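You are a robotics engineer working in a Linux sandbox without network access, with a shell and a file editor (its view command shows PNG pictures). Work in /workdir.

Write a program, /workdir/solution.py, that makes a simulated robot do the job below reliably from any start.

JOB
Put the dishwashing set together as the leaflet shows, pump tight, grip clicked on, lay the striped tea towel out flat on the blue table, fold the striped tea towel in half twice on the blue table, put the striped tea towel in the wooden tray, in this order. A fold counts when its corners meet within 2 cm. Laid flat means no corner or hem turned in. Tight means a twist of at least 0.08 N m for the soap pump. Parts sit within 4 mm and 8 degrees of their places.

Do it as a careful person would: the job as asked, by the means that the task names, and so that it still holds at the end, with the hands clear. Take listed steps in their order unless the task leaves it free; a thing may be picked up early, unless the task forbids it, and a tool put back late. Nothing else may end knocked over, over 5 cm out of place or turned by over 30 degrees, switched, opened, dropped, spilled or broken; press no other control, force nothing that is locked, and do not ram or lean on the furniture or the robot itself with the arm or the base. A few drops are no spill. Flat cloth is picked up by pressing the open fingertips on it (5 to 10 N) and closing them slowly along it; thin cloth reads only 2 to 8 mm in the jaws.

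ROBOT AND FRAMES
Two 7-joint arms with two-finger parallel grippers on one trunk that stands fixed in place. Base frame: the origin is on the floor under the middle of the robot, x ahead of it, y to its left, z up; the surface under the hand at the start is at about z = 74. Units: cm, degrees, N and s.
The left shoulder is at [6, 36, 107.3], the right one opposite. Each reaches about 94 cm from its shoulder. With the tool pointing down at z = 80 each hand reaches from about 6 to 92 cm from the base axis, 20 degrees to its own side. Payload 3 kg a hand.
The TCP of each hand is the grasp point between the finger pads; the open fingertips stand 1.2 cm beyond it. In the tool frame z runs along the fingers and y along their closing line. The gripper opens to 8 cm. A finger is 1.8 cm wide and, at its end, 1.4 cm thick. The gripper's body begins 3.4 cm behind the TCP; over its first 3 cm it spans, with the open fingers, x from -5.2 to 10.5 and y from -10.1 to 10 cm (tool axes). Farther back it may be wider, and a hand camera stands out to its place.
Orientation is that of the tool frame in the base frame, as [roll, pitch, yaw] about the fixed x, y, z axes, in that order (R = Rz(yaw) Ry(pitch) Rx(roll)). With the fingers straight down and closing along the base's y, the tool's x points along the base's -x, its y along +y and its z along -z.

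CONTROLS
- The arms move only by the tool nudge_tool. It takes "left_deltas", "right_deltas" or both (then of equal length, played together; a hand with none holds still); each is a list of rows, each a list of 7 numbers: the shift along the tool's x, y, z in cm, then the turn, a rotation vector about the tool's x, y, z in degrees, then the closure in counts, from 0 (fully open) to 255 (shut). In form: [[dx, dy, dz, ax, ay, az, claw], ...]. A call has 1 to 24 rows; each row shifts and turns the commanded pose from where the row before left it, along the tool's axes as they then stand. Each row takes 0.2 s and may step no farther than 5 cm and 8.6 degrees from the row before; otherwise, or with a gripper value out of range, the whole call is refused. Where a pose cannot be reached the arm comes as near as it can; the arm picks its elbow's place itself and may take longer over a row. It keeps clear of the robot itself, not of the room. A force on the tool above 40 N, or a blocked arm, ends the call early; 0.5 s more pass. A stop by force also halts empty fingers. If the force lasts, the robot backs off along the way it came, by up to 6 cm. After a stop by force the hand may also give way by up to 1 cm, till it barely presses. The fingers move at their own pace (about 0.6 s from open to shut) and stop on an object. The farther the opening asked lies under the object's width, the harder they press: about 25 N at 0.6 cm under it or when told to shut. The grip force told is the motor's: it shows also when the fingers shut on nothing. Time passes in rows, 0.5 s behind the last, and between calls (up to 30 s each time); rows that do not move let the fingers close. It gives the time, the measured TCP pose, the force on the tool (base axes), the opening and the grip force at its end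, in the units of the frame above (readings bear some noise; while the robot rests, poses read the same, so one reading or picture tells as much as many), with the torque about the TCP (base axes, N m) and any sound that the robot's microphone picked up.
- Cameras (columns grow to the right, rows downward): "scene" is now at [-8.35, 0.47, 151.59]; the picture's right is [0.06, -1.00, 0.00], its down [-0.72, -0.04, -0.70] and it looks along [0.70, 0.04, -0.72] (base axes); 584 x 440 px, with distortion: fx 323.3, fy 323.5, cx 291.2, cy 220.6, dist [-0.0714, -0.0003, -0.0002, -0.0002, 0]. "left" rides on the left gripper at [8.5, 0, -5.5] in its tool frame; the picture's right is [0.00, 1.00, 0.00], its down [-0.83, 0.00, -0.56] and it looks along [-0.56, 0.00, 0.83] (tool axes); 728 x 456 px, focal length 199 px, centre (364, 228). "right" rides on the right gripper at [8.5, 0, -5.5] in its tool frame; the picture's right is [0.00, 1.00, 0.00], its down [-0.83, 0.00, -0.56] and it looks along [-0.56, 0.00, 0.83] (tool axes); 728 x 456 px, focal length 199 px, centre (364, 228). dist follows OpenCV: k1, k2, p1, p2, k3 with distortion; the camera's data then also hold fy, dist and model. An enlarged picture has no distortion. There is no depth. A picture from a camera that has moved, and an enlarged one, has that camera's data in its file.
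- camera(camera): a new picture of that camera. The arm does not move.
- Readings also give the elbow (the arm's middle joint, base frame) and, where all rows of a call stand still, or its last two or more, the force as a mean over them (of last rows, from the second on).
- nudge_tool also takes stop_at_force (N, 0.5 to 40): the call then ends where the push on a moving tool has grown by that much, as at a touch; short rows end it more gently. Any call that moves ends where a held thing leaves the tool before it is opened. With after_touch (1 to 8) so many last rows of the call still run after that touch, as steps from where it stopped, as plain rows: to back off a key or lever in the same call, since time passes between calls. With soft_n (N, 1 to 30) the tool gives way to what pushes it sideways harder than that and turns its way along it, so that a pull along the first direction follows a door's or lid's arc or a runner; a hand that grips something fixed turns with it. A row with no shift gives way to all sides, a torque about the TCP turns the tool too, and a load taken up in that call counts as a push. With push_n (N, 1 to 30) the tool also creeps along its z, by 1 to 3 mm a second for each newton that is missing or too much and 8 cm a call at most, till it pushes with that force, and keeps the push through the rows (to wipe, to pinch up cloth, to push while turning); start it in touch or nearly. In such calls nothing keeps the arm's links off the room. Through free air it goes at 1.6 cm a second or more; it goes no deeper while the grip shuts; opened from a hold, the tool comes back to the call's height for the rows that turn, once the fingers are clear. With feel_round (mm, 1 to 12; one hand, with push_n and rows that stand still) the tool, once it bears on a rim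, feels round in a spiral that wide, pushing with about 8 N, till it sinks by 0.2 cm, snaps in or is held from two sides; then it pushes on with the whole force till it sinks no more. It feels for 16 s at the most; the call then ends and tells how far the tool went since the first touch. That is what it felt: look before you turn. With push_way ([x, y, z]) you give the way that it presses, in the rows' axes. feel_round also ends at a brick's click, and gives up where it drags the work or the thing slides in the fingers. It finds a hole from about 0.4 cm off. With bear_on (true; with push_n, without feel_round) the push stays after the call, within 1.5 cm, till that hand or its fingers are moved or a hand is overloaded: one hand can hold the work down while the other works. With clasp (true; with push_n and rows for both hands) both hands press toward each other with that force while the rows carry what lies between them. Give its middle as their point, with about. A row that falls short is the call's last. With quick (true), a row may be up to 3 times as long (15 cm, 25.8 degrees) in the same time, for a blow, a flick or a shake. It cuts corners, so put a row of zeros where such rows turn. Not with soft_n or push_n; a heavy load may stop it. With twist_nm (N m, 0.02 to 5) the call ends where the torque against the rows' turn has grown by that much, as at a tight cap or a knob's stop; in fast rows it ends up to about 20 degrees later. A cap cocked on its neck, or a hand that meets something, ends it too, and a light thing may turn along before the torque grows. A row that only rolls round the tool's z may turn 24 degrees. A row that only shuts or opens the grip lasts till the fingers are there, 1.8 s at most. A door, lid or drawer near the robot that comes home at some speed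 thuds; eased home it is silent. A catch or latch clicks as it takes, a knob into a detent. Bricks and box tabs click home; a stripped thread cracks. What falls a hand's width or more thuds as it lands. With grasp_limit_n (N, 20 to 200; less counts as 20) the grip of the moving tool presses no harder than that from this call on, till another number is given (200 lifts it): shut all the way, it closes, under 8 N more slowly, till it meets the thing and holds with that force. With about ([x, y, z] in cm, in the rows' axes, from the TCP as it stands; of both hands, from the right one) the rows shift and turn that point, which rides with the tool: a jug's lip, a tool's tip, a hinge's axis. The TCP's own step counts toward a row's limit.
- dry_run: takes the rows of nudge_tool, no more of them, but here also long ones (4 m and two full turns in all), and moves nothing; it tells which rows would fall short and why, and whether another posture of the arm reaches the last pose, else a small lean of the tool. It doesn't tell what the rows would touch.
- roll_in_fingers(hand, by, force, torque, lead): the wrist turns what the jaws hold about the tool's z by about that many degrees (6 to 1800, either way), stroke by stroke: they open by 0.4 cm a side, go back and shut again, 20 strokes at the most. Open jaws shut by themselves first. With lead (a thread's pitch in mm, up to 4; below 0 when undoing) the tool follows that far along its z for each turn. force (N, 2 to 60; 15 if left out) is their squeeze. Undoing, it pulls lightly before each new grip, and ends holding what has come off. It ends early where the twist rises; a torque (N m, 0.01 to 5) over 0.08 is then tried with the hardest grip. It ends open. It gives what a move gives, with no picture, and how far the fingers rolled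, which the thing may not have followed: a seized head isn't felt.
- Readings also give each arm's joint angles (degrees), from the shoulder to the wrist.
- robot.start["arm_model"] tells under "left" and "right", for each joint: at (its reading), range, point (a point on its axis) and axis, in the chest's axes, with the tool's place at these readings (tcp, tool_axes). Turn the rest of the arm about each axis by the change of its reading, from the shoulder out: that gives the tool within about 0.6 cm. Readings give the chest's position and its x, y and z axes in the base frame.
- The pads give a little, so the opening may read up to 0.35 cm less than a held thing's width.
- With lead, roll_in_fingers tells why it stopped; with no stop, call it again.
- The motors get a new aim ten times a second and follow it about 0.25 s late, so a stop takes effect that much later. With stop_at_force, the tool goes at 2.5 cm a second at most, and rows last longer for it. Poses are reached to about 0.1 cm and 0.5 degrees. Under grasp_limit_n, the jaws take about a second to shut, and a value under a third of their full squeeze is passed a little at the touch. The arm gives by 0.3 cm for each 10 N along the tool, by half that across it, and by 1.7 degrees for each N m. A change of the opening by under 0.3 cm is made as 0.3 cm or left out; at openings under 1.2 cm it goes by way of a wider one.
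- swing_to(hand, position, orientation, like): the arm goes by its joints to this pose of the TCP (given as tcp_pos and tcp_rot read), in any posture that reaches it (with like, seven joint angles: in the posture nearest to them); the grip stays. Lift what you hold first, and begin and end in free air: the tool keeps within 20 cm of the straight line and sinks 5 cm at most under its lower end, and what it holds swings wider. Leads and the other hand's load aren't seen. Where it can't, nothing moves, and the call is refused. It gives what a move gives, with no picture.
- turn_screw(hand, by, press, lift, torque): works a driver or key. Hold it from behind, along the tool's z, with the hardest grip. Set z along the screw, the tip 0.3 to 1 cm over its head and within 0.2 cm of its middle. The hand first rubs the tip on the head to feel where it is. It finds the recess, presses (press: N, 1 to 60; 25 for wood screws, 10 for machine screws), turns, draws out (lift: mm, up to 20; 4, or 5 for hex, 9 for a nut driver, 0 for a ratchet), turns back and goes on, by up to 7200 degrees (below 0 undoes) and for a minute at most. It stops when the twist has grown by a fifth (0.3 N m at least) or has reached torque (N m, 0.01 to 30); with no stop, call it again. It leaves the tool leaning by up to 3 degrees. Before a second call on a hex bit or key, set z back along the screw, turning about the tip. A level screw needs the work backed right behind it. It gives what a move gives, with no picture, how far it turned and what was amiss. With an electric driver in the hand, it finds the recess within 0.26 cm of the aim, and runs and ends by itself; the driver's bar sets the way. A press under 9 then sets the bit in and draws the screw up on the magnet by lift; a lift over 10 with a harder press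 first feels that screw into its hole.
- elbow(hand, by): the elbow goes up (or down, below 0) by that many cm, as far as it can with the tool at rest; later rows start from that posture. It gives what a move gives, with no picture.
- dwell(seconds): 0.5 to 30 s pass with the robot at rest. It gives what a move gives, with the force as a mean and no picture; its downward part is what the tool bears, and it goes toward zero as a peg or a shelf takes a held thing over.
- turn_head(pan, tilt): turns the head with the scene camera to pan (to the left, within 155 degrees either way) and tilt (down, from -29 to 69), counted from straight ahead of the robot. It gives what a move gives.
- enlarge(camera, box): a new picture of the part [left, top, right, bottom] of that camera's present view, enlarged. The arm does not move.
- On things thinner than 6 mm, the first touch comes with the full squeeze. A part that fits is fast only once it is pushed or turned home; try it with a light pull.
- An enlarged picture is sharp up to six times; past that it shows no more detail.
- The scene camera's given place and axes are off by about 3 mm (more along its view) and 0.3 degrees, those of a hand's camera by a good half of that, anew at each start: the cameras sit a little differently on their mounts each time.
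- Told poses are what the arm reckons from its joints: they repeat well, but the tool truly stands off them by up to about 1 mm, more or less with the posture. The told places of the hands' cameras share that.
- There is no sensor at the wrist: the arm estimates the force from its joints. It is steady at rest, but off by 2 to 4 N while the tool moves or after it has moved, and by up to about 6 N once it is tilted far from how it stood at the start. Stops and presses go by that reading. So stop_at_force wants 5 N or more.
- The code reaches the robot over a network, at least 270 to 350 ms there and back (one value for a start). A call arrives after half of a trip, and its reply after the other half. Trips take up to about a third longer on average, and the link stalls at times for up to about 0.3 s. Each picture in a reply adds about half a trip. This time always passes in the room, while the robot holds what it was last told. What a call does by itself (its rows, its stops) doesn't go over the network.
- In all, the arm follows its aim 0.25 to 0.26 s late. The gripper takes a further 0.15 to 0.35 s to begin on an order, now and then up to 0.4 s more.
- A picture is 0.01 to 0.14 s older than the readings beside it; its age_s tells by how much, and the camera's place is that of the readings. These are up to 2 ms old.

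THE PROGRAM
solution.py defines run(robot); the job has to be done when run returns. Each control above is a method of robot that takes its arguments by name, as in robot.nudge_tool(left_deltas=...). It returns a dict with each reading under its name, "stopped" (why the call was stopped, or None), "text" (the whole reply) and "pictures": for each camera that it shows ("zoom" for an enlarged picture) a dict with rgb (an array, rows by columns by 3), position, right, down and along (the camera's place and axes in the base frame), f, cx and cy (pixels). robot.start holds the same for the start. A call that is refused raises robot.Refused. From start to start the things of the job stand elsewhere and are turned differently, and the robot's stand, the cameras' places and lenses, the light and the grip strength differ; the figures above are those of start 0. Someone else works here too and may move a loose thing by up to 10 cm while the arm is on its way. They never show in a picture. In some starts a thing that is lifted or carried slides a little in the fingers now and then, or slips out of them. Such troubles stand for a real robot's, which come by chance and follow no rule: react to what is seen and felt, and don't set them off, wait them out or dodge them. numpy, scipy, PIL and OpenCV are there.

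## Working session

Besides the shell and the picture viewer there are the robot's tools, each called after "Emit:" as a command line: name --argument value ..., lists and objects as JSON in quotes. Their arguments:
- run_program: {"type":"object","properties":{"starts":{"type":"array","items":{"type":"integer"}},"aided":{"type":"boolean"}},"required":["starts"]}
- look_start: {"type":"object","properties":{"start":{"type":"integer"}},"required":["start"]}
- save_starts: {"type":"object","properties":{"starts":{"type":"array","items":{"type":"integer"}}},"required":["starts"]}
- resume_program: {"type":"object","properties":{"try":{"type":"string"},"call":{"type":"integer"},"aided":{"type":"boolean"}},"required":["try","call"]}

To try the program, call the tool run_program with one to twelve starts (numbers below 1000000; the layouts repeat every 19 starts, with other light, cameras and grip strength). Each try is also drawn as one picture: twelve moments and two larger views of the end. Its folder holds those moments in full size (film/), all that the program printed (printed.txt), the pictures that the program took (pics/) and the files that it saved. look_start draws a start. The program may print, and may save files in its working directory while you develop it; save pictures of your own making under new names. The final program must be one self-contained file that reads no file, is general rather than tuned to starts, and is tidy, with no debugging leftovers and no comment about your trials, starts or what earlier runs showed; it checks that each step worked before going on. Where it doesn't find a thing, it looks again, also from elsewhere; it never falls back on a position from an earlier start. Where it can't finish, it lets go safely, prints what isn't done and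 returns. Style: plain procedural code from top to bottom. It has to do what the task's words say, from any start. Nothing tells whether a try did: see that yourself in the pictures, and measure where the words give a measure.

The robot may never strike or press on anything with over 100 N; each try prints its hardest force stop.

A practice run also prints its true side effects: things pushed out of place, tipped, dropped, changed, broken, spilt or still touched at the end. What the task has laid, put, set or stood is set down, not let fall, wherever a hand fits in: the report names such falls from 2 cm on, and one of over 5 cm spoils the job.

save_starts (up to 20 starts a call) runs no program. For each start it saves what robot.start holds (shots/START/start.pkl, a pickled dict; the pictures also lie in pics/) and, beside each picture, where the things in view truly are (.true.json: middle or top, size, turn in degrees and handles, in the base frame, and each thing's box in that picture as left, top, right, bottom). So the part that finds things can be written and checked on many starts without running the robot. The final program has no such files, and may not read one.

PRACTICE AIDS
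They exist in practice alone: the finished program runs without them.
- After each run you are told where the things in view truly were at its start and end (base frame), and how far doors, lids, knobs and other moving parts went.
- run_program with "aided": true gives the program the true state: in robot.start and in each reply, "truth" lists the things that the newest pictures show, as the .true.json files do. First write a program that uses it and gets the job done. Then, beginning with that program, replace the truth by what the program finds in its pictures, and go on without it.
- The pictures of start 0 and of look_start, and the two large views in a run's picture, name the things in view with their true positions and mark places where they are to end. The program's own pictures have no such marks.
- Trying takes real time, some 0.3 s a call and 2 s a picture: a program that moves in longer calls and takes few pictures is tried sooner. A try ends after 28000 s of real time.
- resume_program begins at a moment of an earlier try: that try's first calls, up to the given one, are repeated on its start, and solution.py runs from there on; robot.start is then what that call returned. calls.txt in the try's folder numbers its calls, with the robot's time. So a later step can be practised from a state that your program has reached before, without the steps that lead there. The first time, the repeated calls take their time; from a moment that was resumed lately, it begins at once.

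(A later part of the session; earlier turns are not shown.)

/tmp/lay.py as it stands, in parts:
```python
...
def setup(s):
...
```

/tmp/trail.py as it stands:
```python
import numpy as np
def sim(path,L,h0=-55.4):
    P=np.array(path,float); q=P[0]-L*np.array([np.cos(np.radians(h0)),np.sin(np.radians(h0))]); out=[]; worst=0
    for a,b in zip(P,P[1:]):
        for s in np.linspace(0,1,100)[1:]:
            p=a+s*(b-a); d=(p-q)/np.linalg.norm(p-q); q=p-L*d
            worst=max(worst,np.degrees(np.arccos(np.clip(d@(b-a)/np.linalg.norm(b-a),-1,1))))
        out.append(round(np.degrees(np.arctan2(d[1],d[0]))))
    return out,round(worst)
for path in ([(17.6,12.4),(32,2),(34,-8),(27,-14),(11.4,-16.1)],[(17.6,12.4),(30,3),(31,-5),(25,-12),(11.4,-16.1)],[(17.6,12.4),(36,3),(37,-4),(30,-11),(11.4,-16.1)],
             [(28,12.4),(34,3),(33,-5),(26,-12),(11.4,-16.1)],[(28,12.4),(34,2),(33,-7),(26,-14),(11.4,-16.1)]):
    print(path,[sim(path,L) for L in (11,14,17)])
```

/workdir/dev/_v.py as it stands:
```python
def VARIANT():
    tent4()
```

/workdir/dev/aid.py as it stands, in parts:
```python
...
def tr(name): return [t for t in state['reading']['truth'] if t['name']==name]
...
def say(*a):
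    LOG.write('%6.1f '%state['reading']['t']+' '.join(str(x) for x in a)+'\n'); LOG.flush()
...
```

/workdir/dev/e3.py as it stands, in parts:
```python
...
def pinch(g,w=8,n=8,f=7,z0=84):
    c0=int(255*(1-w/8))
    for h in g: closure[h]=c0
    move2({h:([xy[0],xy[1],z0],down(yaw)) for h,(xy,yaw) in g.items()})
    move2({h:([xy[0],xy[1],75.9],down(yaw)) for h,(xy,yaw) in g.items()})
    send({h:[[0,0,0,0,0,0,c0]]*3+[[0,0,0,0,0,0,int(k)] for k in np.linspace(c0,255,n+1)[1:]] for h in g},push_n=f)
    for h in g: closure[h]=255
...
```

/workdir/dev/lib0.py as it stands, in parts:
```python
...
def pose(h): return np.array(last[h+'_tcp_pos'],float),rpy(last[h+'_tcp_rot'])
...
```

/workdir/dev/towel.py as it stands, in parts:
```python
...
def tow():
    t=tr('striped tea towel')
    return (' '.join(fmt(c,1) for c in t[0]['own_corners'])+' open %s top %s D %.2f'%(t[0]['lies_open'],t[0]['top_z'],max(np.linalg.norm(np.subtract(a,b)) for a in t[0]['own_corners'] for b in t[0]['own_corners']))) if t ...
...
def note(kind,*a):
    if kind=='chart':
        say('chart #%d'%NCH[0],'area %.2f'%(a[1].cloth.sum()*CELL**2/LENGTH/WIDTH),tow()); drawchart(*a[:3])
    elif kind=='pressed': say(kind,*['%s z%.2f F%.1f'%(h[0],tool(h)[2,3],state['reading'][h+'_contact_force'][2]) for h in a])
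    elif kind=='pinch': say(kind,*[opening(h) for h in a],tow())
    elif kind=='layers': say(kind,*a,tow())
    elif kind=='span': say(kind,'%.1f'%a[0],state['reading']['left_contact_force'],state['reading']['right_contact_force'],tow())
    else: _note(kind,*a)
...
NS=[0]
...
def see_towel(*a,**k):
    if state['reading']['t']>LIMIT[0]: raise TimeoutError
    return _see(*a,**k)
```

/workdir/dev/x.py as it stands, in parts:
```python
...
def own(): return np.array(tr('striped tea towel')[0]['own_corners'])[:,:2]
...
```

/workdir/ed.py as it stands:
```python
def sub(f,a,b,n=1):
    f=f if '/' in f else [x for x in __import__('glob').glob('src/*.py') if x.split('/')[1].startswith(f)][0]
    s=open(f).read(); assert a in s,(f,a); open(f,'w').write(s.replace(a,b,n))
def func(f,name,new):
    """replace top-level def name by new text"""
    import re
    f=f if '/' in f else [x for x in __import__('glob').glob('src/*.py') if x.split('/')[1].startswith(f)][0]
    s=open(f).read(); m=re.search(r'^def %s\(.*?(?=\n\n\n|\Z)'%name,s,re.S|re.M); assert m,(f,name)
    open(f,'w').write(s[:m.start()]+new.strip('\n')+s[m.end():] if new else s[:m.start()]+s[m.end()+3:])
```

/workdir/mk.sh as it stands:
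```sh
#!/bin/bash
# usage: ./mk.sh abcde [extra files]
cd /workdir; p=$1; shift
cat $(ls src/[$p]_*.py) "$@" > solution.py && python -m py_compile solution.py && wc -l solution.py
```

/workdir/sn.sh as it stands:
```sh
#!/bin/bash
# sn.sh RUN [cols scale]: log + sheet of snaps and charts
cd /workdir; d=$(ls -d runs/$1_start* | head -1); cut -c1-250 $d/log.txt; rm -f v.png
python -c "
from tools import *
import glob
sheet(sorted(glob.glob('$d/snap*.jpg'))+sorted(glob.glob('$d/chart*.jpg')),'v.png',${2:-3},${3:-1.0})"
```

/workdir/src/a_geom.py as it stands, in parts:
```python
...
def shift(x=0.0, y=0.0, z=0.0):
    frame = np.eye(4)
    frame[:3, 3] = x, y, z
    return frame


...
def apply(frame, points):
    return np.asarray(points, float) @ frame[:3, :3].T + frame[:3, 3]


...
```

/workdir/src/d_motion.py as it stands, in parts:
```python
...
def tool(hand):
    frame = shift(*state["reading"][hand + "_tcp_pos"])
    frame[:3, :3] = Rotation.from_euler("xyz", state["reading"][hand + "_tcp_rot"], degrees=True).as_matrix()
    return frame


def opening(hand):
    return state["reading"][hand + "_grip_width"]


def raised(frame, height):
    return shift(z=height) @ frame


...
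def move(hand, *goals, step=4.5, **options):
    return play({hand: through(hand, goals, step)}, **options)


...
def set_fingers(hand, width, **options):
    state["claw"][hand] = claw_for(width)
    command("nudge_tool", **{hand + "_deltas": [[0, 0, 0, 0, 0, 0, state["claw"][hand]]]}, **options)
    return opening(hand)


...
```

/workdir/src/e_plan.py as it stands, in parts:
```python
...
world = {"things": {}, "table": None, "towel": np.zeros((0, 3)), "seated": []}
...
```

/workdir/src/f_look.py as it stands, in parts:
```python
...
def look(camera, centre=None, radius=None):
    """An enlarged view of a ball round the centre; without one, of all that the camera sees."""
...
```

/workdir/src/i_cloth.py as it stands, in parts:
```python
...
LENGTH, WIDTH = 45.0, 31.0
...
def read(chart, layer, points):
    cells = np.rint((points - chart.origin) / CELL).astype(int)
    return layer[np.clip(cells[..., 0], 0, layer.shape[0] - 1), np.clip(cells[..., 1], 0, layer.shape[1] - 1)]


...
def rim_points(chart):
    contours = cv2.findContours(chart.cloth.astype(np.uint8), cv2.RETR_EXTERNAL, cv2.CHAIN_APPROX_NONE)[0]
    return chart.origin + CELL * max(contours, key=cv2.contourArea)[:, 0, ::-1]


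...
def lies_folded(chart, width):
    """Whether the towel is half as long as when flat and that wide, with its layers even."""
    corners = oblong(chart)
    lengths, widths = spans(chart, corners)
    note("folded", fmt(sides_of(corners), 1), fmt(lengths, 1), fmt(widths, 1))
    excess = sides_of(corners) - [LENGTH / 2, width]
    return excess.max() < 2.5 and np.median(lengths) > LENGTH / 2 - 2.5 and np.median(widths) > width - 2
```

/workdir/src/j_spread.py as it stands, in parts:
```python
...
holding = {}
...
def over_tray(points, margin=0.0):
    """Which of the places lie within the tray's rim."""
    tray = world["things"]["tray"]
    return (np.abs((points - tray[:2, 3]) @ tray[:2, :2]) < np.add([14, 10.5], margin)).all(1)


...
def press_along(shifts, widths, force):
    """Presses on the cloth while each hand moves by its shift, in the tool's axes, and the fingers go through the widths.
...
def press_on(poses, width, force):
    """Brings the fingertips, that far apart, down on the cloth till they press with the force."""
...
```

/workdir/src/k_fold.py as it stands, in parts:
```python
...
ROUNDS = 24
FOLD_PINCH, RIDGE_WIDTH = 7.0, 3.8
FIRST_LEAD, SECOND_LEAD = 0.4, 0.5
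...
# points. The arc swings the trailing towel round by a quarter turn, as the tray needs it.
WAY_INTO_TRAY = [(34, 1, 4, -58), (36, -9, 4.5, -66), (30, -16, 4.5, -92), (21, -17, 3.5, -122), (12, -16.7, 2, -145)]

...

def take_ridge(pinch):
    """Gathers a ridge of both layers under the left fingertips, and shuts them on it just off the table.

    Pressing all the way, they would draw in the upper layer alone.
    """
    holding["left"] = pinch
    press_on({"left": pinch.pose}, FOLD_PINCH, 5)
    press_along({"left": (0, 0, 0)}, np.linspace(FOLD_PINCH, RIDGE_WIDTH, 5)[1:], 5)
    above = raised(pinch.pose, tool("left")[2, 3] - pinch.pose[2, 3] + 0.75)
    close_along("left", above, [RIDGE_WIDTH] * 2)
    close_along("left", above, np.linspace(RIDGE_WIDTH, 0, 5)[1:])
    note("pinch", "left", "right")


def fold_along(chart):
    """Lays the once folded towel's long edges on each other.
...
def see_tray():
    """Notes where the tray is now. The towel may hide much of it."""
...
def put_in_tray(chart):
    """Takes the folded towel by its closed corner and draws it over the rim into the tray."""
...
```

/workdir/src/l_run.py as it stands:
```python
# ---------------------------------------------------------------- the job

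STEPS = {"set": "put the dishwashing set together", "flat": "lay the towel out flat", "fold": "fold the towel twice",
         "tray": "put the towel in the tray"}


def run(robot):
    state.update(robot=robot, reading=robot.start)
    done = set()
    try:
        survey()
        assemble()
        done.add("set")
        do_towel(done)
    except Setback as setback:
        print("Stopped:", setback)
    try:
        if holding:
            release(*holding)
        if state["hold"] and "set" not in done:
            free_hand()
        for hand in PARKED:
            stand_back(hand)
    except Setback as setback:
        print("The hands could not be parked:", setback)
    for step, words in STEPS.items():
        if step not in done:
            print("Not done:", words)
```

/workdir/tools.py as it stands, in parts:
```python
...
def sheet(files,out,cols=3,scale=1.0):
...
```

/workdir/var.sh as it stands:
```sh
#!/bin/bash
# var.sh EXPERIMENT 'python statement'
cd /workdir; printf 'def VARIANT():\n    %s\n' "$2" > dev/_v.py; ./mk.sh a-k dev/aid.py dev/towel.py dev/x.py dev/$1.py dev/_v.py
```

View /workdir/v.png

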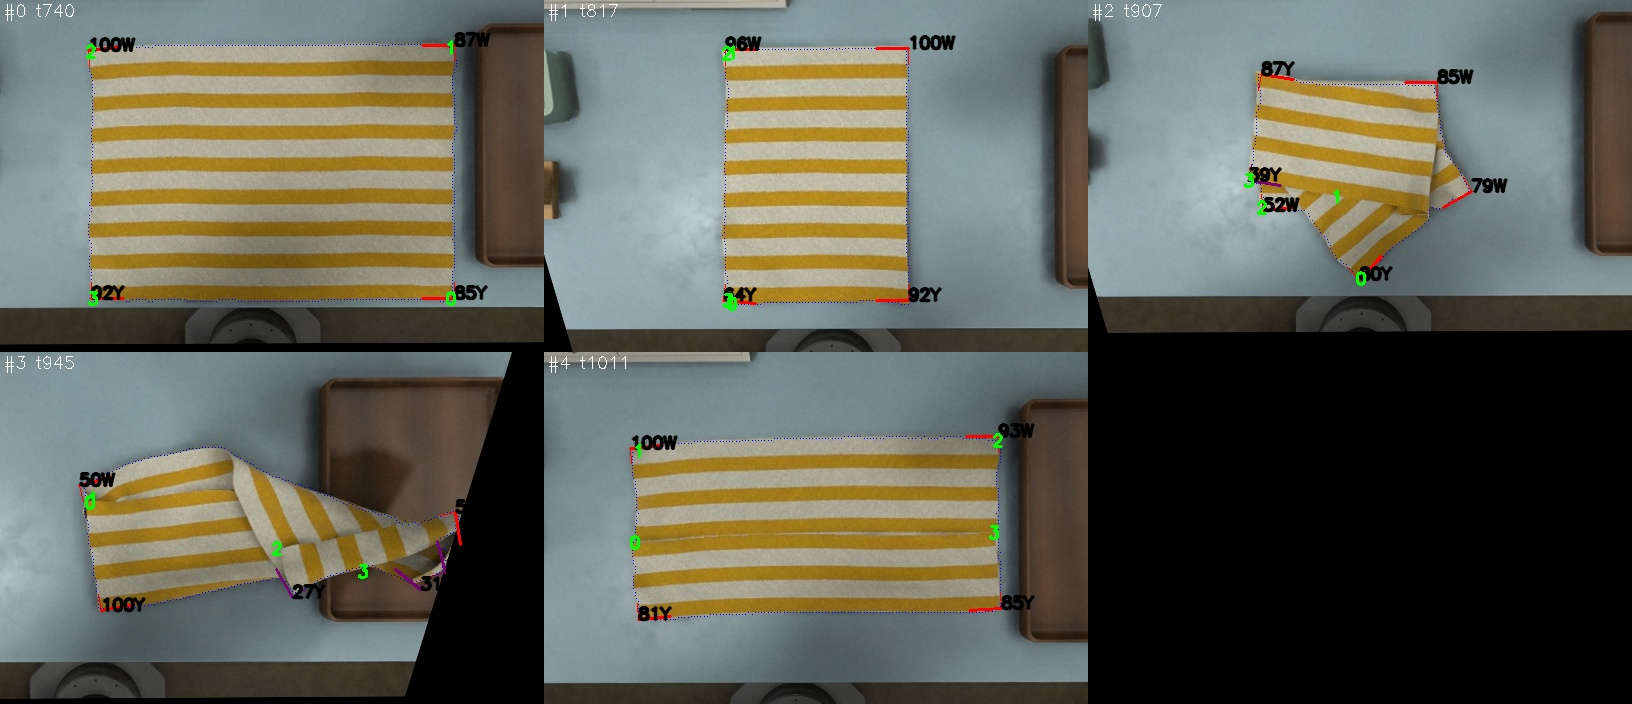

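```bash
cd /workdir && grep -n -E " (8[3-6][0-9]\.[0-9])" runs/053_start18/calls.txt | cut -c1-260 | tail -24; echo; grep -E " (88[0-9]|89[0-9]|9[01][0-9])\.[0-9]" runs/052_start18/calls.txt | cut -c1-260 | tail -22; ls runs/053_start18
```

```text
313:313 831.8 s nudge_tool
314:314 833.4 s nudge_tool
315:315 835.1 s nudge_tool
316:316 837.3 s nudge_tool
317:317 841.6 s nudge_tool
318:318 847.9 s nudge_tool
319:319 849.8 s nudge_tool
320:320 854.9 s nudge_tool
321:321 856.4 s nudge_tool
322:322 858.1 s nudge_tool
323:323 859.7 s nudge_tool
324:324 863.7 s nudge_tool
325:325 865.0 s nudge_tool
326:326 867.2 s nudge_tool
327:327 869.8 s nudge_tool

421 880.5 s nudge_tool
422 882.1 s nudge_tool
423 883.8 s nudge_tool
424 892.2 s nudge_tool
425 897.7 s nudge_tool
426 899.6 s nudge_tool
427 900.9 s nudge_tool
428 902.8 s nudge_tool
429 904.5 s nudge_tool
430 908.0 s nudge_tool
431 908.4 s enlarge
432 909.8 s nudge_tool
433 910.3 s enlarge
434 918.2 s nudge_tool
435 918.6 s enlarge
calls.txt
chart00.jpg
chart01.jpg
chart02.jpg
chart03.jpg
chart04.jpg
film
film.png
log.txt
pics
printed.txt
solution.py
```

```bash
cd /workdir
cat > /tmp/p4.py <<'EOF'
from ed import *
func('k','take_ridge','''def take_ridge(pinch):
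    """Gathers a ridge of both layers under the left fingertips, and shuts them on it slowly, just off the table.

    Pressing all the way, they would draw in the upper layer alone.
    """
    holding["left"] = pinch
    press_on({"left": pinch.pose}, pinch.width, 5)
    press_along({"left": (0, 0, 0)}, np.linspace(pinch.width, RIDGE_WIDTH, 6)[1:], 5)
    move("left", raised(pinch.pose, tool("left")[2, 3] - pinch.pose[2, 3] + 0.45))
    note("ridge", 1)
    for width in np.linspace(RIDGE_WIDTH, 0, 5)[1:]:
        set_fingers("left", width, grasp_limit_n=200)
    note("ridge", 2)
''')
sub('k','FOLD_PINCH, RIDGE_WIDTH = 7.0, 3.8','FOLD_PINCH, RIDGE_WIDTH = 8.0, 3.8')
sub('dev/towel.py',"    elif kind=='span':","""    elif kind=='ridge':
        say(kind,a[0],opening('left'),opening('right'),'z%.2f'%tool('left')[2,3],tow()); v=look('left',apply(tool('left'),[1.5,0,0.3]),5)
        cv2.imwrite('snap%03d.jpg'%NS[0],cv2.resize(v['rgb'][:,:,::-1],(480,300),interpolation=cv2.INTER_AREA)); NS[0]+=1
    elif kind=='span':""")
EOF
python /tmp/p4.py; cat > dev/e23.py <<'EOF'
def run(robot):
    setup(robot,[0.06,-0.03,-0.42]); world['things']['leaflet']=shift(80,23,74); world['towel']=np.zeros((0,3))
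    VARIANT()
def second(tray=True):
    fold_along(see_towel('left',0.6)[0]); chart=see_towel('left',1.0)[0]; say(lies_folded(chart,WIDTH/2))
    if tray and np.ptp(own(),axis=0).max()<4:
        put_in_tray(chart); see_tray(); chart=see_towel('right',1.4)[0]; say(lies_folded(chart,WIDTH/2),over_tray(rim_points(chart),1.5).mean(),over_tray(rim_points(chart),0).mean())
    say('DONE',tr('striped tea towel')); say(tr('wooden tray'))
EOF
sed -i 's/mk.sh a-k/mk.sh a-l/' var.sh; ./var.sh e23 'second()'
```

```text
2315 solution.py
```

Emit:
resume_program --try "028_start18" --call 413 --aided true

```text
start 18: the program ran to its end; ended at 1001 s after 60 calls; force stops 0; side effects: st grid on the floor; st pad1 on the floor; st pad2 on the floor; st bottle on the floor; st pump on the floor; st soap on the floor; picture: runs/054_start18/film.png
truly, at the start (base frame, cm): stoneware organizer middle [71.6, 26.5, 75.5], turned -102.0 degrees; drain insert middle [58.0, 20.5, 76.3], turned -15.0 degrees; scouring pad middle [64.9, 45.8, 76.5], turned -130.0 degrees; scouring pad middle [47.2, 13.4, 76.5], turned -122.0 degrees; amber soap bottle middle [70.8, -2.8, 79.1], turned 87.0 degrees; brush cup middle [47.3, -3.6, 75.4], turned 3.0 degrees; dish soap cake middle [54.3, 8.9, 74.6], turned -20.0 degrees; pot brush head middle [47.1, 21.9, 76.3], turned -96.0 degrees; soap pump middle [51.2, 6.6, 76.2], turned 33.0 degrees; pot brush grip middle [61.5, -1.3, 75.8], turned 40.0 degrees; striped tea towel middle [68.0, -15.7, 76.7], its own corners [[69.4, -14.0, 74.3], [78.9, -8.5, 76.7], [66.7, -10.9, 79.8], [62.1, -27.8, 74.1]], 16% lying open; blue table top [69.9, -5.0, 74.0], turned -90.0 degrees; tray top [60.0, -42.0, 74.5], turned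 -90.0 degrees; pump stand middle [57.5, 34.0, 78.2], turned -90.0 degrees; wooden tray middle [60.0, -42.0, 75.1], turned -90.0 degrees
truly, at the end (base frame, cm): stoneware organizer middle [68.9, 40.0, 75.5], turned -82.0 degrees; drain insert middle [37.2, 67.5, 2.8], turned 31.0 degrees; scouring pad middle [42.8, 79.5, 1.7], turned 155.0 degrees; scouring pad middle [41.8, 75.5, 2.9], turned 154.0 degrees; amber soap bottle middle [55.7, 70.5, 2.9], turned 90.0 degrees; brush cup middle [-231.0, -580.0, -5998.7], turned -24.0 degrees; dish soap cake middle [30.0, 69.8, 2.1], turned -24.0 degrees; pot brush head middle [38.6, 71.0, 2.8], turned 133.0 degrees; soap pump middle [37.5, 75.3, 2.8], turned -93.0 degrees; pot brush grip middle [36.0, 79.4, 2.3], turned -146.0 degrees; striped tea towel middle [62.6, -42.1, 75.3], its own corners [[74.0, -36.1, 76.3], [73.9, -36.3, 75.6], [73.9, -37.4, 75.8], [73.4, -37.5, 76.2]], 24% lying open; blue table top [69.9, -5.0, 74.0], turned -90.0 degrees; tray top [60.0, -42.0, 74.5], turned -90.0 degrees; wooden tray middle [60.0, -42.0, 75.1], turned -90.0 degrees
```

```bash
cd /workdir && ./sn.sh 054 3 1.0
```

```text
 862.3 table ((39.9, 99.9), (-65.0, 55.0)) leaflet None [41.2 -1.7 74.1] [72.7 -2.1 75.0] [72.5 -1.3 75.1] [41.5 -1.3 74.2] open 0.52 top 75.3 D 31.52
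 869.0 chart #0 area 0.53 [41.2 -1.7 74.1] [72.7 -2.1 75.0] [72.5 -1.3 75.1] [41.5 -1.3 74.2] open 0.52 top 75.3 D 31.52
 869.0 middle [57.40 -4.00] 0.07
 869.0 middle [57.40 -22.00] 0.08
 875.4 take right [57.0 -22.0 75.3 90.0 -0.0 -0.0] -0.0 8.0
 885.1 pressed r z75.43 F7.2
 889.6 pinch 0.31 [41.9 -4.4 74.1] [72.0 -4.4 75.2] [71.6 -3.7 74.9] [42.6 -3.9 74.2] open 0.44 top 77.3 D 30.12
 902.1 pressed l z75.55 F4.4
 911.0 ridge 1 3.84 0.31 z75.79 [43.9 -5.0 74.1] [69.6 -4.2 75.2] [69.0 -3.5 74.9] [45.1 -4.5 74.2] open 0.38 top 81.4 D 25.74
 918.4 ridge 2 0.39 0.31 z75.81 [44.9 -4.4 74.1] [68.2 -3.5 75.1] [67.7 -2.9 75.0] [46.9 -3.7 74.3] open 0.36 top 81.4 D 23.34
 921.5 layers 17.071771157660976 16 0.39 0.31 [54.3 -3.3 78.0] [56.4 -3.2 78.4] [58.6 -3.3 78.8] [54.2 -2.6 80.9] open 0.1 top 93.8 D 4.93
 924.7 layers -3.5 17 0.39 0.31 [34.3 -3.3 78.8] [36.4 -3.1 79.3] [37.8 -3.5 79.7] [34.1 -2.5 81.8] open 0.1 top 94.7 D 4.37
 926.6 layers -3.5 9 0.39 0.31 [34.2 -3.1 71.0] [36.4 -3.3 71.4] [38.1 -3.5 71.9] [33.7 -2.5 74.0] open 0.1 top 86.9 D 4.98
 928.9 layers 8 3 0.39 0.31 [37.1 -2.5 73.9] [38.1 -3.2 72.9] [38.8 -2.9 73.6] [39.2 -2.3 74.7] open 0.2 top 80.7 D 2.29
 931.2 layers 21 2.5 0.39 0.31 [50.0 -2.4 74.5] [50.3 -2.9 74.1] [51.6 -2.7 74.1] [52.1 -2.2 74.7] open 0.21 top 80.2 D 2.12
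 932.5 layers 24.2 1 0.39 0.31 [52.8 -2.3 74.5] [53.2 -2.8 74.1] [54.5 -2.7 74.1] [55.0 -2.2 74.7] open 0.21 top 79.2 D 2.21
 940.2 released ('left', 'right') {'wipe': (4.5, 0)} [52.8 -2.3 74.7] [53.2 -2.7 74.1] [54.6 -2.6 74.1] [54.9 -2.2 74.8] open 0.27 top 76.1 D 2.10
 948.2 chart #1 area 0.27 [52.8 -2.3 74.7] [53.2 -2.7 74.1] [54.6 -2.6 74.1] [54.9 -2.2 74.8] open 0.27 top 76.1 D 2.10
 948.2 folded [23.4 17.2] [22.4 22.5 22.2 22.0 22.4 22.8 22.8 22.8 23.4 23.3 23.0 22.8] [17.2 17.0 16.6 16.6 16.6 16.8 16.8 16.8 16.6 16.6 16.4 15.6]
 948.2 True
 973.5 pinch 0.34 [52.9 -2.1 74.7] [53.2 -2.5 74.1] [54.7 -2.4 74.1] [55.0 -2.0 74.8] open 0.25 top 77.1 D 2.10
 994.0 released ('right',) {} [74.0 -36.1 76.3] [73.9 -36.3 75.6] [73.9 -37.4 75.8] [73.4 -37.5 76.2] open 0.24 top 78.1 D 1.53
 996.9 find tray 0.32 e[0.07 0.04 0.00]
1000.2 chart #2 area 0.23 [74.0 -36.1 76.3] [73.9 -36.3 75.6] [73.9 -37.4 75.8] [73.4 -37.5 76.2] open 0.24 top 78.1 D 1.53
1000.2 folded [22.2 17.0] [20.9 21.0 21.0 20.7 20.4 20.0 19.4 18.8 18.8 18.4 18.2 17.7] [16.9 17.0 17.0 16.7 16.8 16.5 16.6 16.8 16.7 16.6 14.9 9.3]
1000.2 False 1.0 0.9138888888888889
1000.2 DONE [{'name': 'striped tea towel', 'centre': [62.6, -42.1, 75.3], 'corners': [[70.5, -52.4, 75.0], [74.0, -36.1, 76.3], [57.9, -33.6, 76.2], [51.0, -48.0, 76.2]], 'top_z': 78.1, 'own_corners': [[74.0, -36.1, 76.3], [73.9, -36.3, 75.6], [73.9,
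1000.2 [{'name': 'wooden tray', 'centre': [60.0, -42.0, 75.1], 'size': [22.0, 29.0, 2.2], 'yaw': -90.0, 'tilt': 0, 'foot_top_z': [74.0, 76.2]}]
```

View /workdir/v.png

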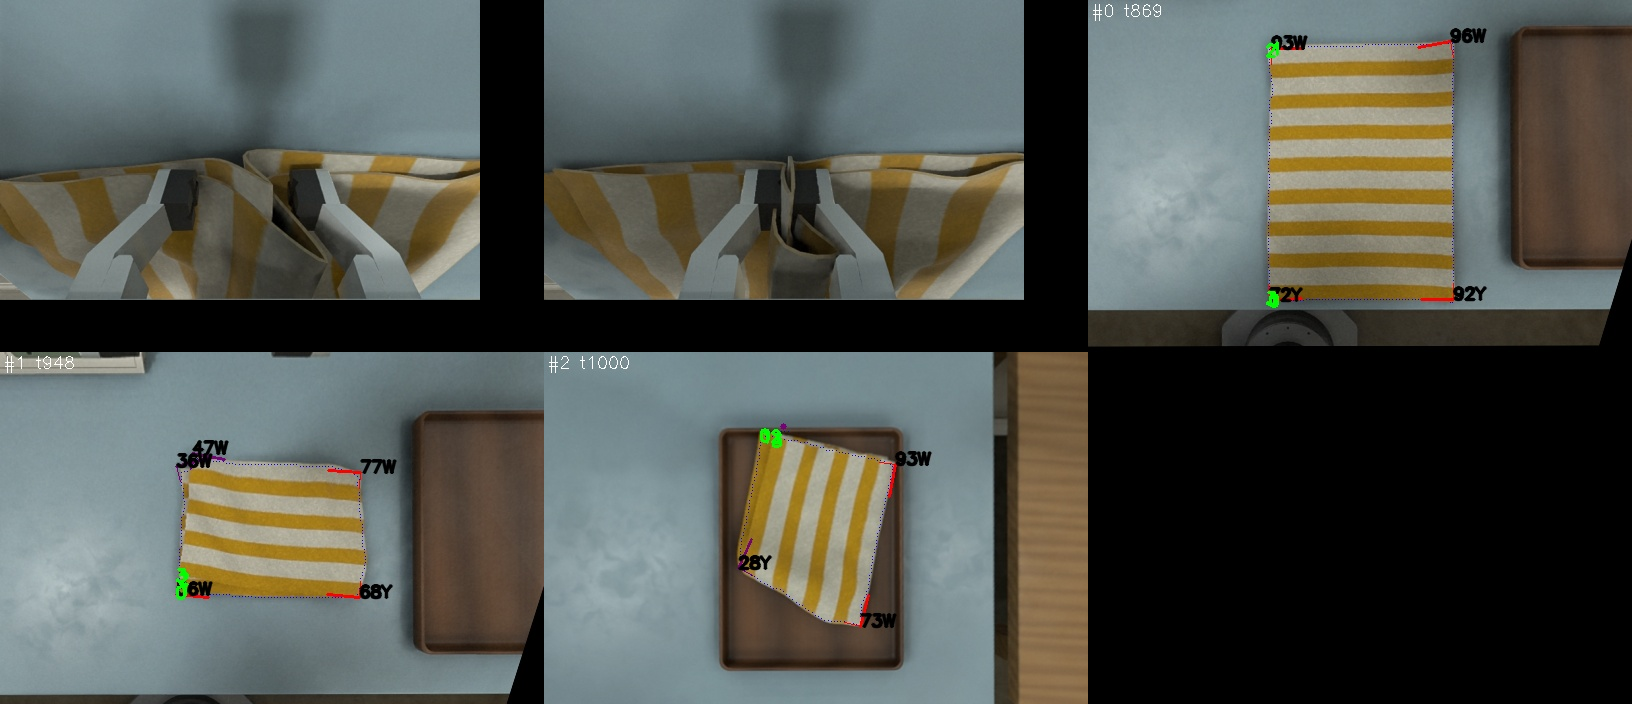

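```bash
cd /workdir && ls runs/054_start18/film runs/054_start18/pics | head -60; rm -f v.png; python -c "
from tools import *
import glob
f=sorted(glob.glob('runs/054_start18/film/*.png')+glob.glob('runs/054_start18/film/*.jpg')); print(f[-6:])
sheet(f[-6:],'v.png',3,0.8)"
```

```text
runs/054_start18/film:
00_859s.png
01_859s.png
02_863s.png
03_863s.png
04_863s.png
05_910s.png
06_910s.png
07_963s.png
08_963s.png
09_963s.png
10_1001s.png
11_1001s.png

runs/054_start18/pics:
465_scene.json
465_scene.png
466_left.json
466_left.png
467_right.json
467_right.png
469_zoom.json
469_zoom.png
484_zoom.json
484_zoom.png
489_zoom.json
489_zoom.png
502_zoom.json
502_zoom.png
524_zoom.json
524_zoom.png
526_zoom.json
526_zoom.png
['runs/054_start18/film/06_910s.png', 'runs/054_start18/film/07_963s.png', 'runs/054_start18/film/08_963s.png', 'runs/054_start18/film/09_963s.png', 'runs/054_start18/film/10_1001s.png', 'runs/054_start18/film/11_1001s.png']
```

View /workdir/v.png

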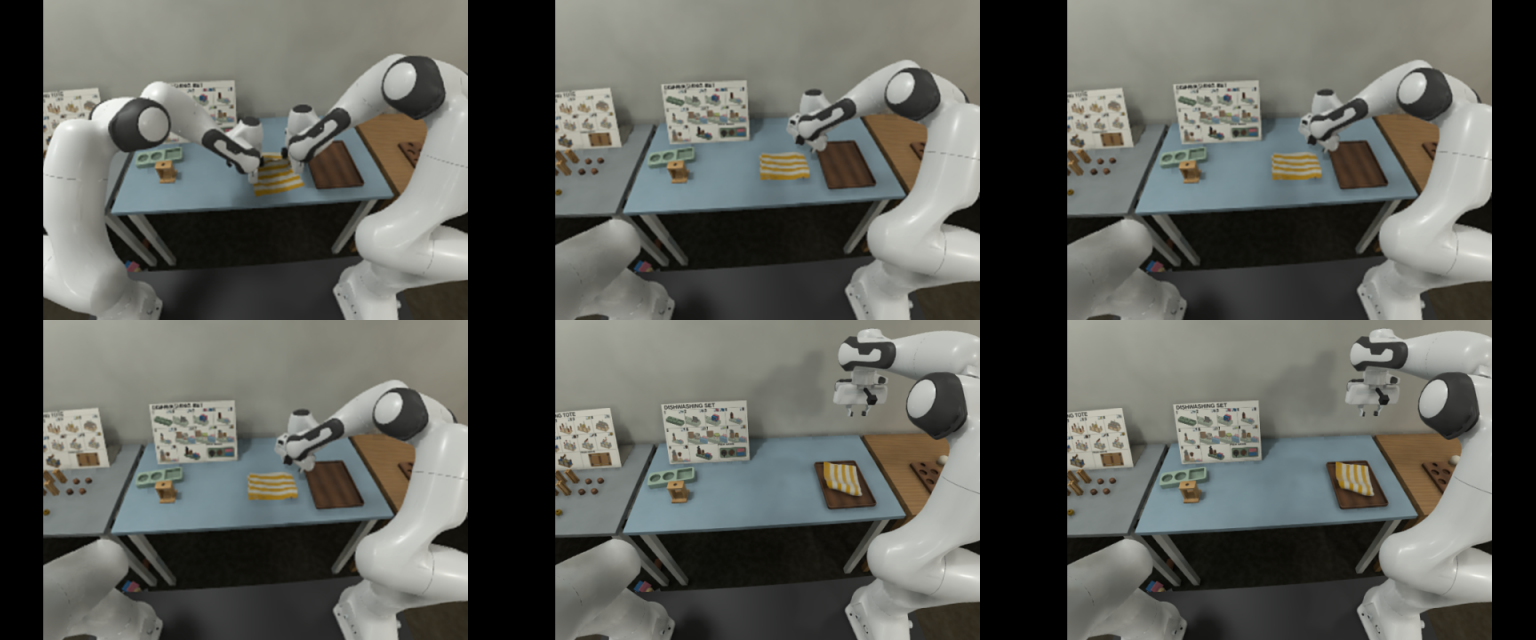

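```bash
cd /workdir && cat > /tmp/trail2.py <<'EOF'
exec(open('/tmp/trail.py').read().split('for path')[0])
for tail in ([(26,3),(27,-9),(25,-15),(18,-17.5),(10.3,-17.3)],[(25,3),(28,-9),(26,-15),(19,-17),(10.3,-17.3)],[(24,3),(26,-9),(24,-14),(18,-16.5),(10.3,-17.3)],[(34,1),(36,-9),(30,-16),(21,-17),(12,-16.7)]):
    print(tail)
    for w0,h0 in((20,-55),(20,-65),(11,-60)):
        print('  ',w0,h0,[sim([(26,w0)]+tail,L,h0) for L in (11,13,16)])
EOF
python /tmp/trail2.py
```

```text
[(26, 3), (27, -9), (25, -15), (18, -17.5), (10.3, -17.3)]
   20 -55 [([-82, -84, -95, -124, -151], 65), ([-80, -83, -93, -119, -144], 67), ([-77, -82, -90, -113, -136], 70)]
   20 -65 [([-85, -85, -95, -124, -151], 65), ([-83, -84, -93, -119, -145], 67), ([-81, -83, -91, -114, -136], 69)]
   11 -60 [([-75, -82, -93, -123, -150], 67), ([-73, -81, -91, -118, -143], 69), ([-72, -79, -88, -111, -134], 72)]
[(25, 3), (28, -9), (26, -15), (19, -17), (10.3, -17.3)]
   20 -55 [([-85, -79, -92, -123, -151], 72), ([-83, -79, -90, -117, -145], 74), ([-80, -78, -87, -111, -136], 76)]
   20 -65 [([-87, -80, -92, -123, -151], 72), ([-85, -80, -90, -118, -145], 73), ([-83, -79, -89, -112, -137], 75)]
   11 -60 [([-79, -77, -90, -122, -151], 73), ([-77, -76, -88, -116, -144], 75), ([-74, -75, -86, -109, -135], 78)]
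[(24, 3), (26, -9), (24, -14), (18, -16.5), (10.3, -17.3)]
   20 -55 [([-87, -83, -94, -119, -145], 63), ([-85, -82, -92, -115, -139], 65), ([-82, -81, -90, -109, -131], 68)]
   20 -65 [([-90, -84, -94, -120, -146], 63), ([-88, -83, -93, -115, -140], 64), ([-86, -83, -91, -110, -132], 66)]
   11 -60 [([-82, -81, -93, -119, -145], 64), ([-80, -80, -91, -114, -139], 66), ([-77, -79, -88, -108, -130], 69)]
[(34, 1), (36, -9), (30, -16), (21, -17), (12, -16.7)]
   20 -55 [([-65, -73, -104, -140, -162], 69), ([-65, -72, -100, -133, -156], 73), ([-64, -71, -95, -124, -147], 79)]
   20 -65 [([-67, -74, -104, -140, -163], 69), ([-67, -73, -100, -133, -156], 73), ([-67, -72, -96, -124, -147], 78)]
   11 -60 [([-54, -69, -101, -138, -162], 72), ([-55, -68, -97, -131, -155], 76), ([-55, -66, -92, -121, -145], 82)]
```

```bash
cd /workdir
cat > /tmp/p5.py <<'EOF'
from ed import *
sub('k','FOLD_PINCH, RIDGE_WIDTH = 8.0, 3.8','FOLD_PINCH, RIDGE_WIDTH = 7.0, 3.8')
sub('k','RIDGE_WIDTH, 6)[1:], 5)','RIDGE_WIDTH, 5)[1:], 5)')
sub('k','pinch.pose[2, 3] + 0.45))','pinch.pose[2, 3] + 0.7))')
sub('k','[(34, 1, 4, -58), (36, -9, 4.5, -66), (30, -16, 4.5, -92), (21, -17, 3.5, -122), (12, -16.7, 2, -145)]','[(25, 3, 5.5, -76), (27, -9, 6.5, -82), (25, -15, 5.5, -92), (18, -17.5, 4, -118), (10.3, -17.3, 2, -145)]')
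EOF
python /tmp/p5.py; ./var.sh e23 'SNAP.append("put_in_tray"); second()'
```

```text
2315 solution.py
```

Emit:
resume_program --try "028_start18" --call 413 --aided true

```text
start 18: the program ran to its end; ended at 998 s after 67 calls; force stops 0; side effects: st grid on the floor; st pad1 on the floor; st pad2 on the floor; st bottle on the floor; st pump on the floor; st soap on the floor; picture: runs/055_start18/film.png
truly, at the start (base frame, cm): stoneware organizer middle [71.6, 26.5, 75.5], turned -102.0 degrees; drain insert middle [58.0, 20.5, 76.3], turned -15.0 degrees; scouring pad middle [64.9, 45.8, 76.5], turned -130.0 degrees; scouring pad middle [47.2, 13.4, 76.5], turned -122.0 degrees; amber soap bottle middle [70.8, -2.8, 79.1], turned 87.0 degrees; brush cup middle [47.3, -3.6, 75.4], turned 3.0 degrees; dish soap cake middle [54.3, 8.9, 74.6], turned -20.0 degrees; pot brush head middle [47.1, 21.9, 76.3], turned -96.0 degrees; soap pump middle [51.2, 6.6, 76.2], turned 33.0 degrees; pot brush grip middle [61.5, -1.3, 75.8], turned 40.0 degrees; striped tea towel middle [68.0, -15.7, 76.7], its own corners [[69.4, -14.0, 74.3], [78.9, -8.5, 76.7], [66.7, -10.9, 79.8], [62.1, -27.8, 74.1]], 16% lying open; blue table top [69.9, -5.0, 74.0], turned -90.0 degrees; tray top [60.0, -42.0, 74.5], turned -90.0 degrees; pump stand middle [57.5, 34.0, 78.2], turned -90.0 degrees; wooden tray middle [60.0, -42.0, 75.1], turned -90.0 degrees
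truly, at the end (base frame, cm): stoneware organizer middle [68.9, 40.0, 75.5], turned -82.0 degrees; drain insert middle [37.2, 67.5, 2.8], turned 31.0 degrees; scouring pad middle [42.8, 79.5, 1.7], turned 155.0 degrees; scouring pad middle [41.8, 75.5, 2.9], turned 154.0 degrees; amber soap bottle middle [55.7, 70.5, 2.9], turned 90.0 degrees; brush cup middle [-231.0, -580.0, -5998.7], turned -24.0 degrees; dish soap cake middle [30.0, 69.8, 2.1], turned -24.0 degrees; pot brush head middle [38.6, 71.0, 2.8], turned 133.0 degrees; soap pump middle [37.5, 75.3, 2.8], turned -93.0 degrees; pot brush grip middle [36.0, 79.4, 2.3], turned -146.0 degrees; striped tea towel middle [59.2, -41.5, 75.5], its own corners [[68.1, -32.2, 75.2], [68.3, -32.5, 74.6], [69.7, -33.8, 74.6], [68.0, -33.6, 75.3]], 23% lying open; blue table top [69.9, -5.0, 74.0], turned -90.0 degrees; tray top [60.0, -42.0, 74.5], turned -90.0 degrees; wooden tray middle [60.0, -42.0, 75.1], turned -90.0 degrees
```

```bash
cd /workdir && ./sn.sh 055 4 0.9
```

```text
 862.3 table ((39.9, 99.9), (-65.0, 55.0)) leaflet None [41.2 -1.7 74.1] [72.7 -2.1 75.0] [72.5 -1.3 75.1] [41.5 -1.3 74.2] open 0.52 top 75.3 D 31.52
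 869.0 chart #0 area 0.53 [41.2 -1.7 74.1] [72.7 -2.1 75.0] [72.5 -1.3 75.1] [41.5 -1.3 74.2] open 0.52 top 75.3 D 31.52
 869.0 middle [57.40 -4.00] 0.07
 869.0 middle [57.40 -22.00] 0.08
 875.4 take right [57.0 -22.0 75.3 90.0 -0.0 -0.0] -0.0 7.0
 884.6 pressed r z75.45 F8.7
 889.2    ! nudge_tool stopped in row 7 (right hand): the held thing left the tool; the commanded pose is now the measured one []
 891.9 pinch 0.39 [41.3 -3.0 74.1] [72.6 -3.2 74.9] [72.4 -2.5 75.0] [41.6 -2.6 74.2] open 0.48 top 76.2 D 31.31
 904.7 pressed l z75.56 F6.1
 908.6 ridge 1 3.78 0.39 z76.09 [43.4 -3.4 74.1] [70.6 -3.7 74.9] [70.4 -3.0 74.9] [43.8 -3.0 74.2] open 0.42 top 80.6 D 27.21
 915.1 ridge 2 0.87 0.39 z76.16 [43.5 -3.4 74.1] [69.7 -3.2 75.0] [69.4 -2.4 75.0] [44.6 -2.7 74.2] open 0.42 top 80.6 D 26.22
 918.2 layers 17.071771157660976 16 0.84 0.39 [55.0 -2.2 75.5] [56.9 -2.7 76.0] [58.3 -1.4 77.2] [54.2 -1.4 78.8] open 0.07 top 92.4 D 4.40
 921.3 layers -3.5 17 0.84 0.39 [33.7 -2.1 76.7] [35.7 -2.7 77.0] [37.2 -1.5 78.2] [32.9 -1.2 80.1] open 0.07 top 93.5 D 4.71
 923.3 layers -3.5 9 0.84 0.39 [34.5 -2.3 68.6] [36.5 -2.8 69.1] [37.5 -1.5 70.3] [32.7 -2.0 72.0] open 0.07 top 85.5 D 5.12
 925.6 layers 8 3 0.84 0.39 [37.5 -2.0 69.9] [39.5 -2.6 70.2] [39.2 -1.3 70.9] [38.0 -1.3 72.2] open 0.18 top 79.5 D 2.82
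 927.9 layers 21 2.5 0.84 0.39 [47.5 -1.9 74.5] [47.9 -2.2 74.1] [49.3 -1.3 74.1] [49.7 -1.2 74.8] open 0.22 top 79.0 D 2.33
 929.4 layers 24.2 1 0.84 0.42 [50.4 -1.7 74.6] [50.8 -2.0 74.1] [52.3 -1.2 74.1] [52.6 -1.0 74.8] open 0.24 top 77.6 D 2.32
 936.1 released ('left', 'right') {'wipe': (4.5, 0)} [50.2 -1.8 74.7] [50.6 -2.0 74.1] [52.1 -1.2 74.1] [51.7 -1.4 74.9] open 0.27 top 75.5 D 2.08
 944.3 chart #1 area 0.27 [50.2 -1.8 74.7] [50.6 -2.0 74.1] [52.1 -1.2 74.1] [51.7 -1.4 74.9] open 0.27 top 75.5 D 2.08
 944.3 folded [22.8 17.0] [22.4 22.8 22.7 22.2 22.4 22.6 22.2 22.5 22.6 22.6 22.8 23.0] [17.2 17.0 16.8 16.6 16.6 16.4 16.4 16.4 16.4 16.4 16.2 16.2]
 944.3 True
 968.0 pinch 0.39 [50.0 -1.7 74.7] [50.5 -2.0 74.1] [51.9 -1.1 74.1] [51.5 -1.4 74.9] open 0.24 top 77.8 D 2.08
 969.2   at [63.8 -21.0 77.8] [50.1 -1.9 74.7] [50.6 -2.2 74.1] [52.0 -1.3 74.1] [51.6 -1.6 74.8] open 0.23 top 79.9 D 2.08 q [-16 41 30]
 971.9   at [65.0 -28.1 80.8] [55.8 -8.3 74.7] [56.1 -8.6 74.1] [57.7 -7.9 74.1] [57.3 -8.2 74.8] open 0.21 top 82.9 D 2.03 q [-21 36 28]
 975.2   at [67.0 -39.9 81.8] [63.0 -18.3 74.8] [63.4 -18.5 74.1] [65.1 -18.3 74.1] [64.4 -18.8 74.9] open 0.21 top 83.9 D 2.21 q [-29 36 26]
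 977.7   at [65.0 -46.0 80.9] [64.5 -22.7 74.3] [64.8 -22.9 74.1] [66.5 -22.9 74.1] [65.7 -23.4 74.6] open 0.21 top 83.1 D 2.02 q [-33 35 23]
 980.3   at [58.0 -48.5 79.2] [66.6 -27.2 77.6] [66.8 -27.7 75.9] [68.8 -27.8 76.4] [67.5 -28.5 77.6] open 0.21 top 81.6 D 2.58 q [-33 28 17]
 983.0   at [50.3 -48.4 77.3] [68.1 -32.2 75.3] [68.3 -32.5 74.6] [69.7 -33.8 74.6] [68.0 -33.6 75.4] open 0.22 top 80.0 D 2.37 q [-28 23 10]
 991.0 released ('right',) {} [68.1 -32.2 75.2] [68.3 -32.5 74.6] [69.7 -33.8 74.6] [68.0 -33.6 75.3] open 0.23 top 79.0 D 2.34
 993.9 find tray 0.33 e[0.01 0.00 0.00]
 997.3 chart #2 area 0.23 [68.1 -32.2 75.2] [68.3 -32.5 74.6] [69.7 -33.8 74.6] [68.0 -33.6 75.3] open 0.23 top 79.0 D 2.34
 997.3 folded [22.0 17.0] [21.6 21.2 21.8 21.2 21.0 20.2 19.4 18.8 18.4 17.8 17.6 16.2] [17.2 17.0 16.8 16.4 16.2 16.0 15.8 15.6 15.4 14.8 11.4 8.2]
 997.3 False 1.0 1.0
 997.3 DONE [{'name': 'striped tea towel', 'centre': [59.2, -41.5, 75.5], 'corners': [[48.1, -48.5, 76.3], [69.6, -49.0, 75.7], [69.7, -33.8, 74.6], [52.5, -36.0, 75.6]], 'top_z': 79.0, 'own_corners': [[68.1, -32.2, 75.2], [68.3, -32.5, 74.6], [69.7,
 997.3 [{'name': 'wooden tray', 'centre': [60.0, -42.0, 75.1], 'size': [22.0, 29.0, 2.2], 'yaw': -90.0, 'tilt': 0, 'foot_top_z': [74.0, 76.2]}]
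```

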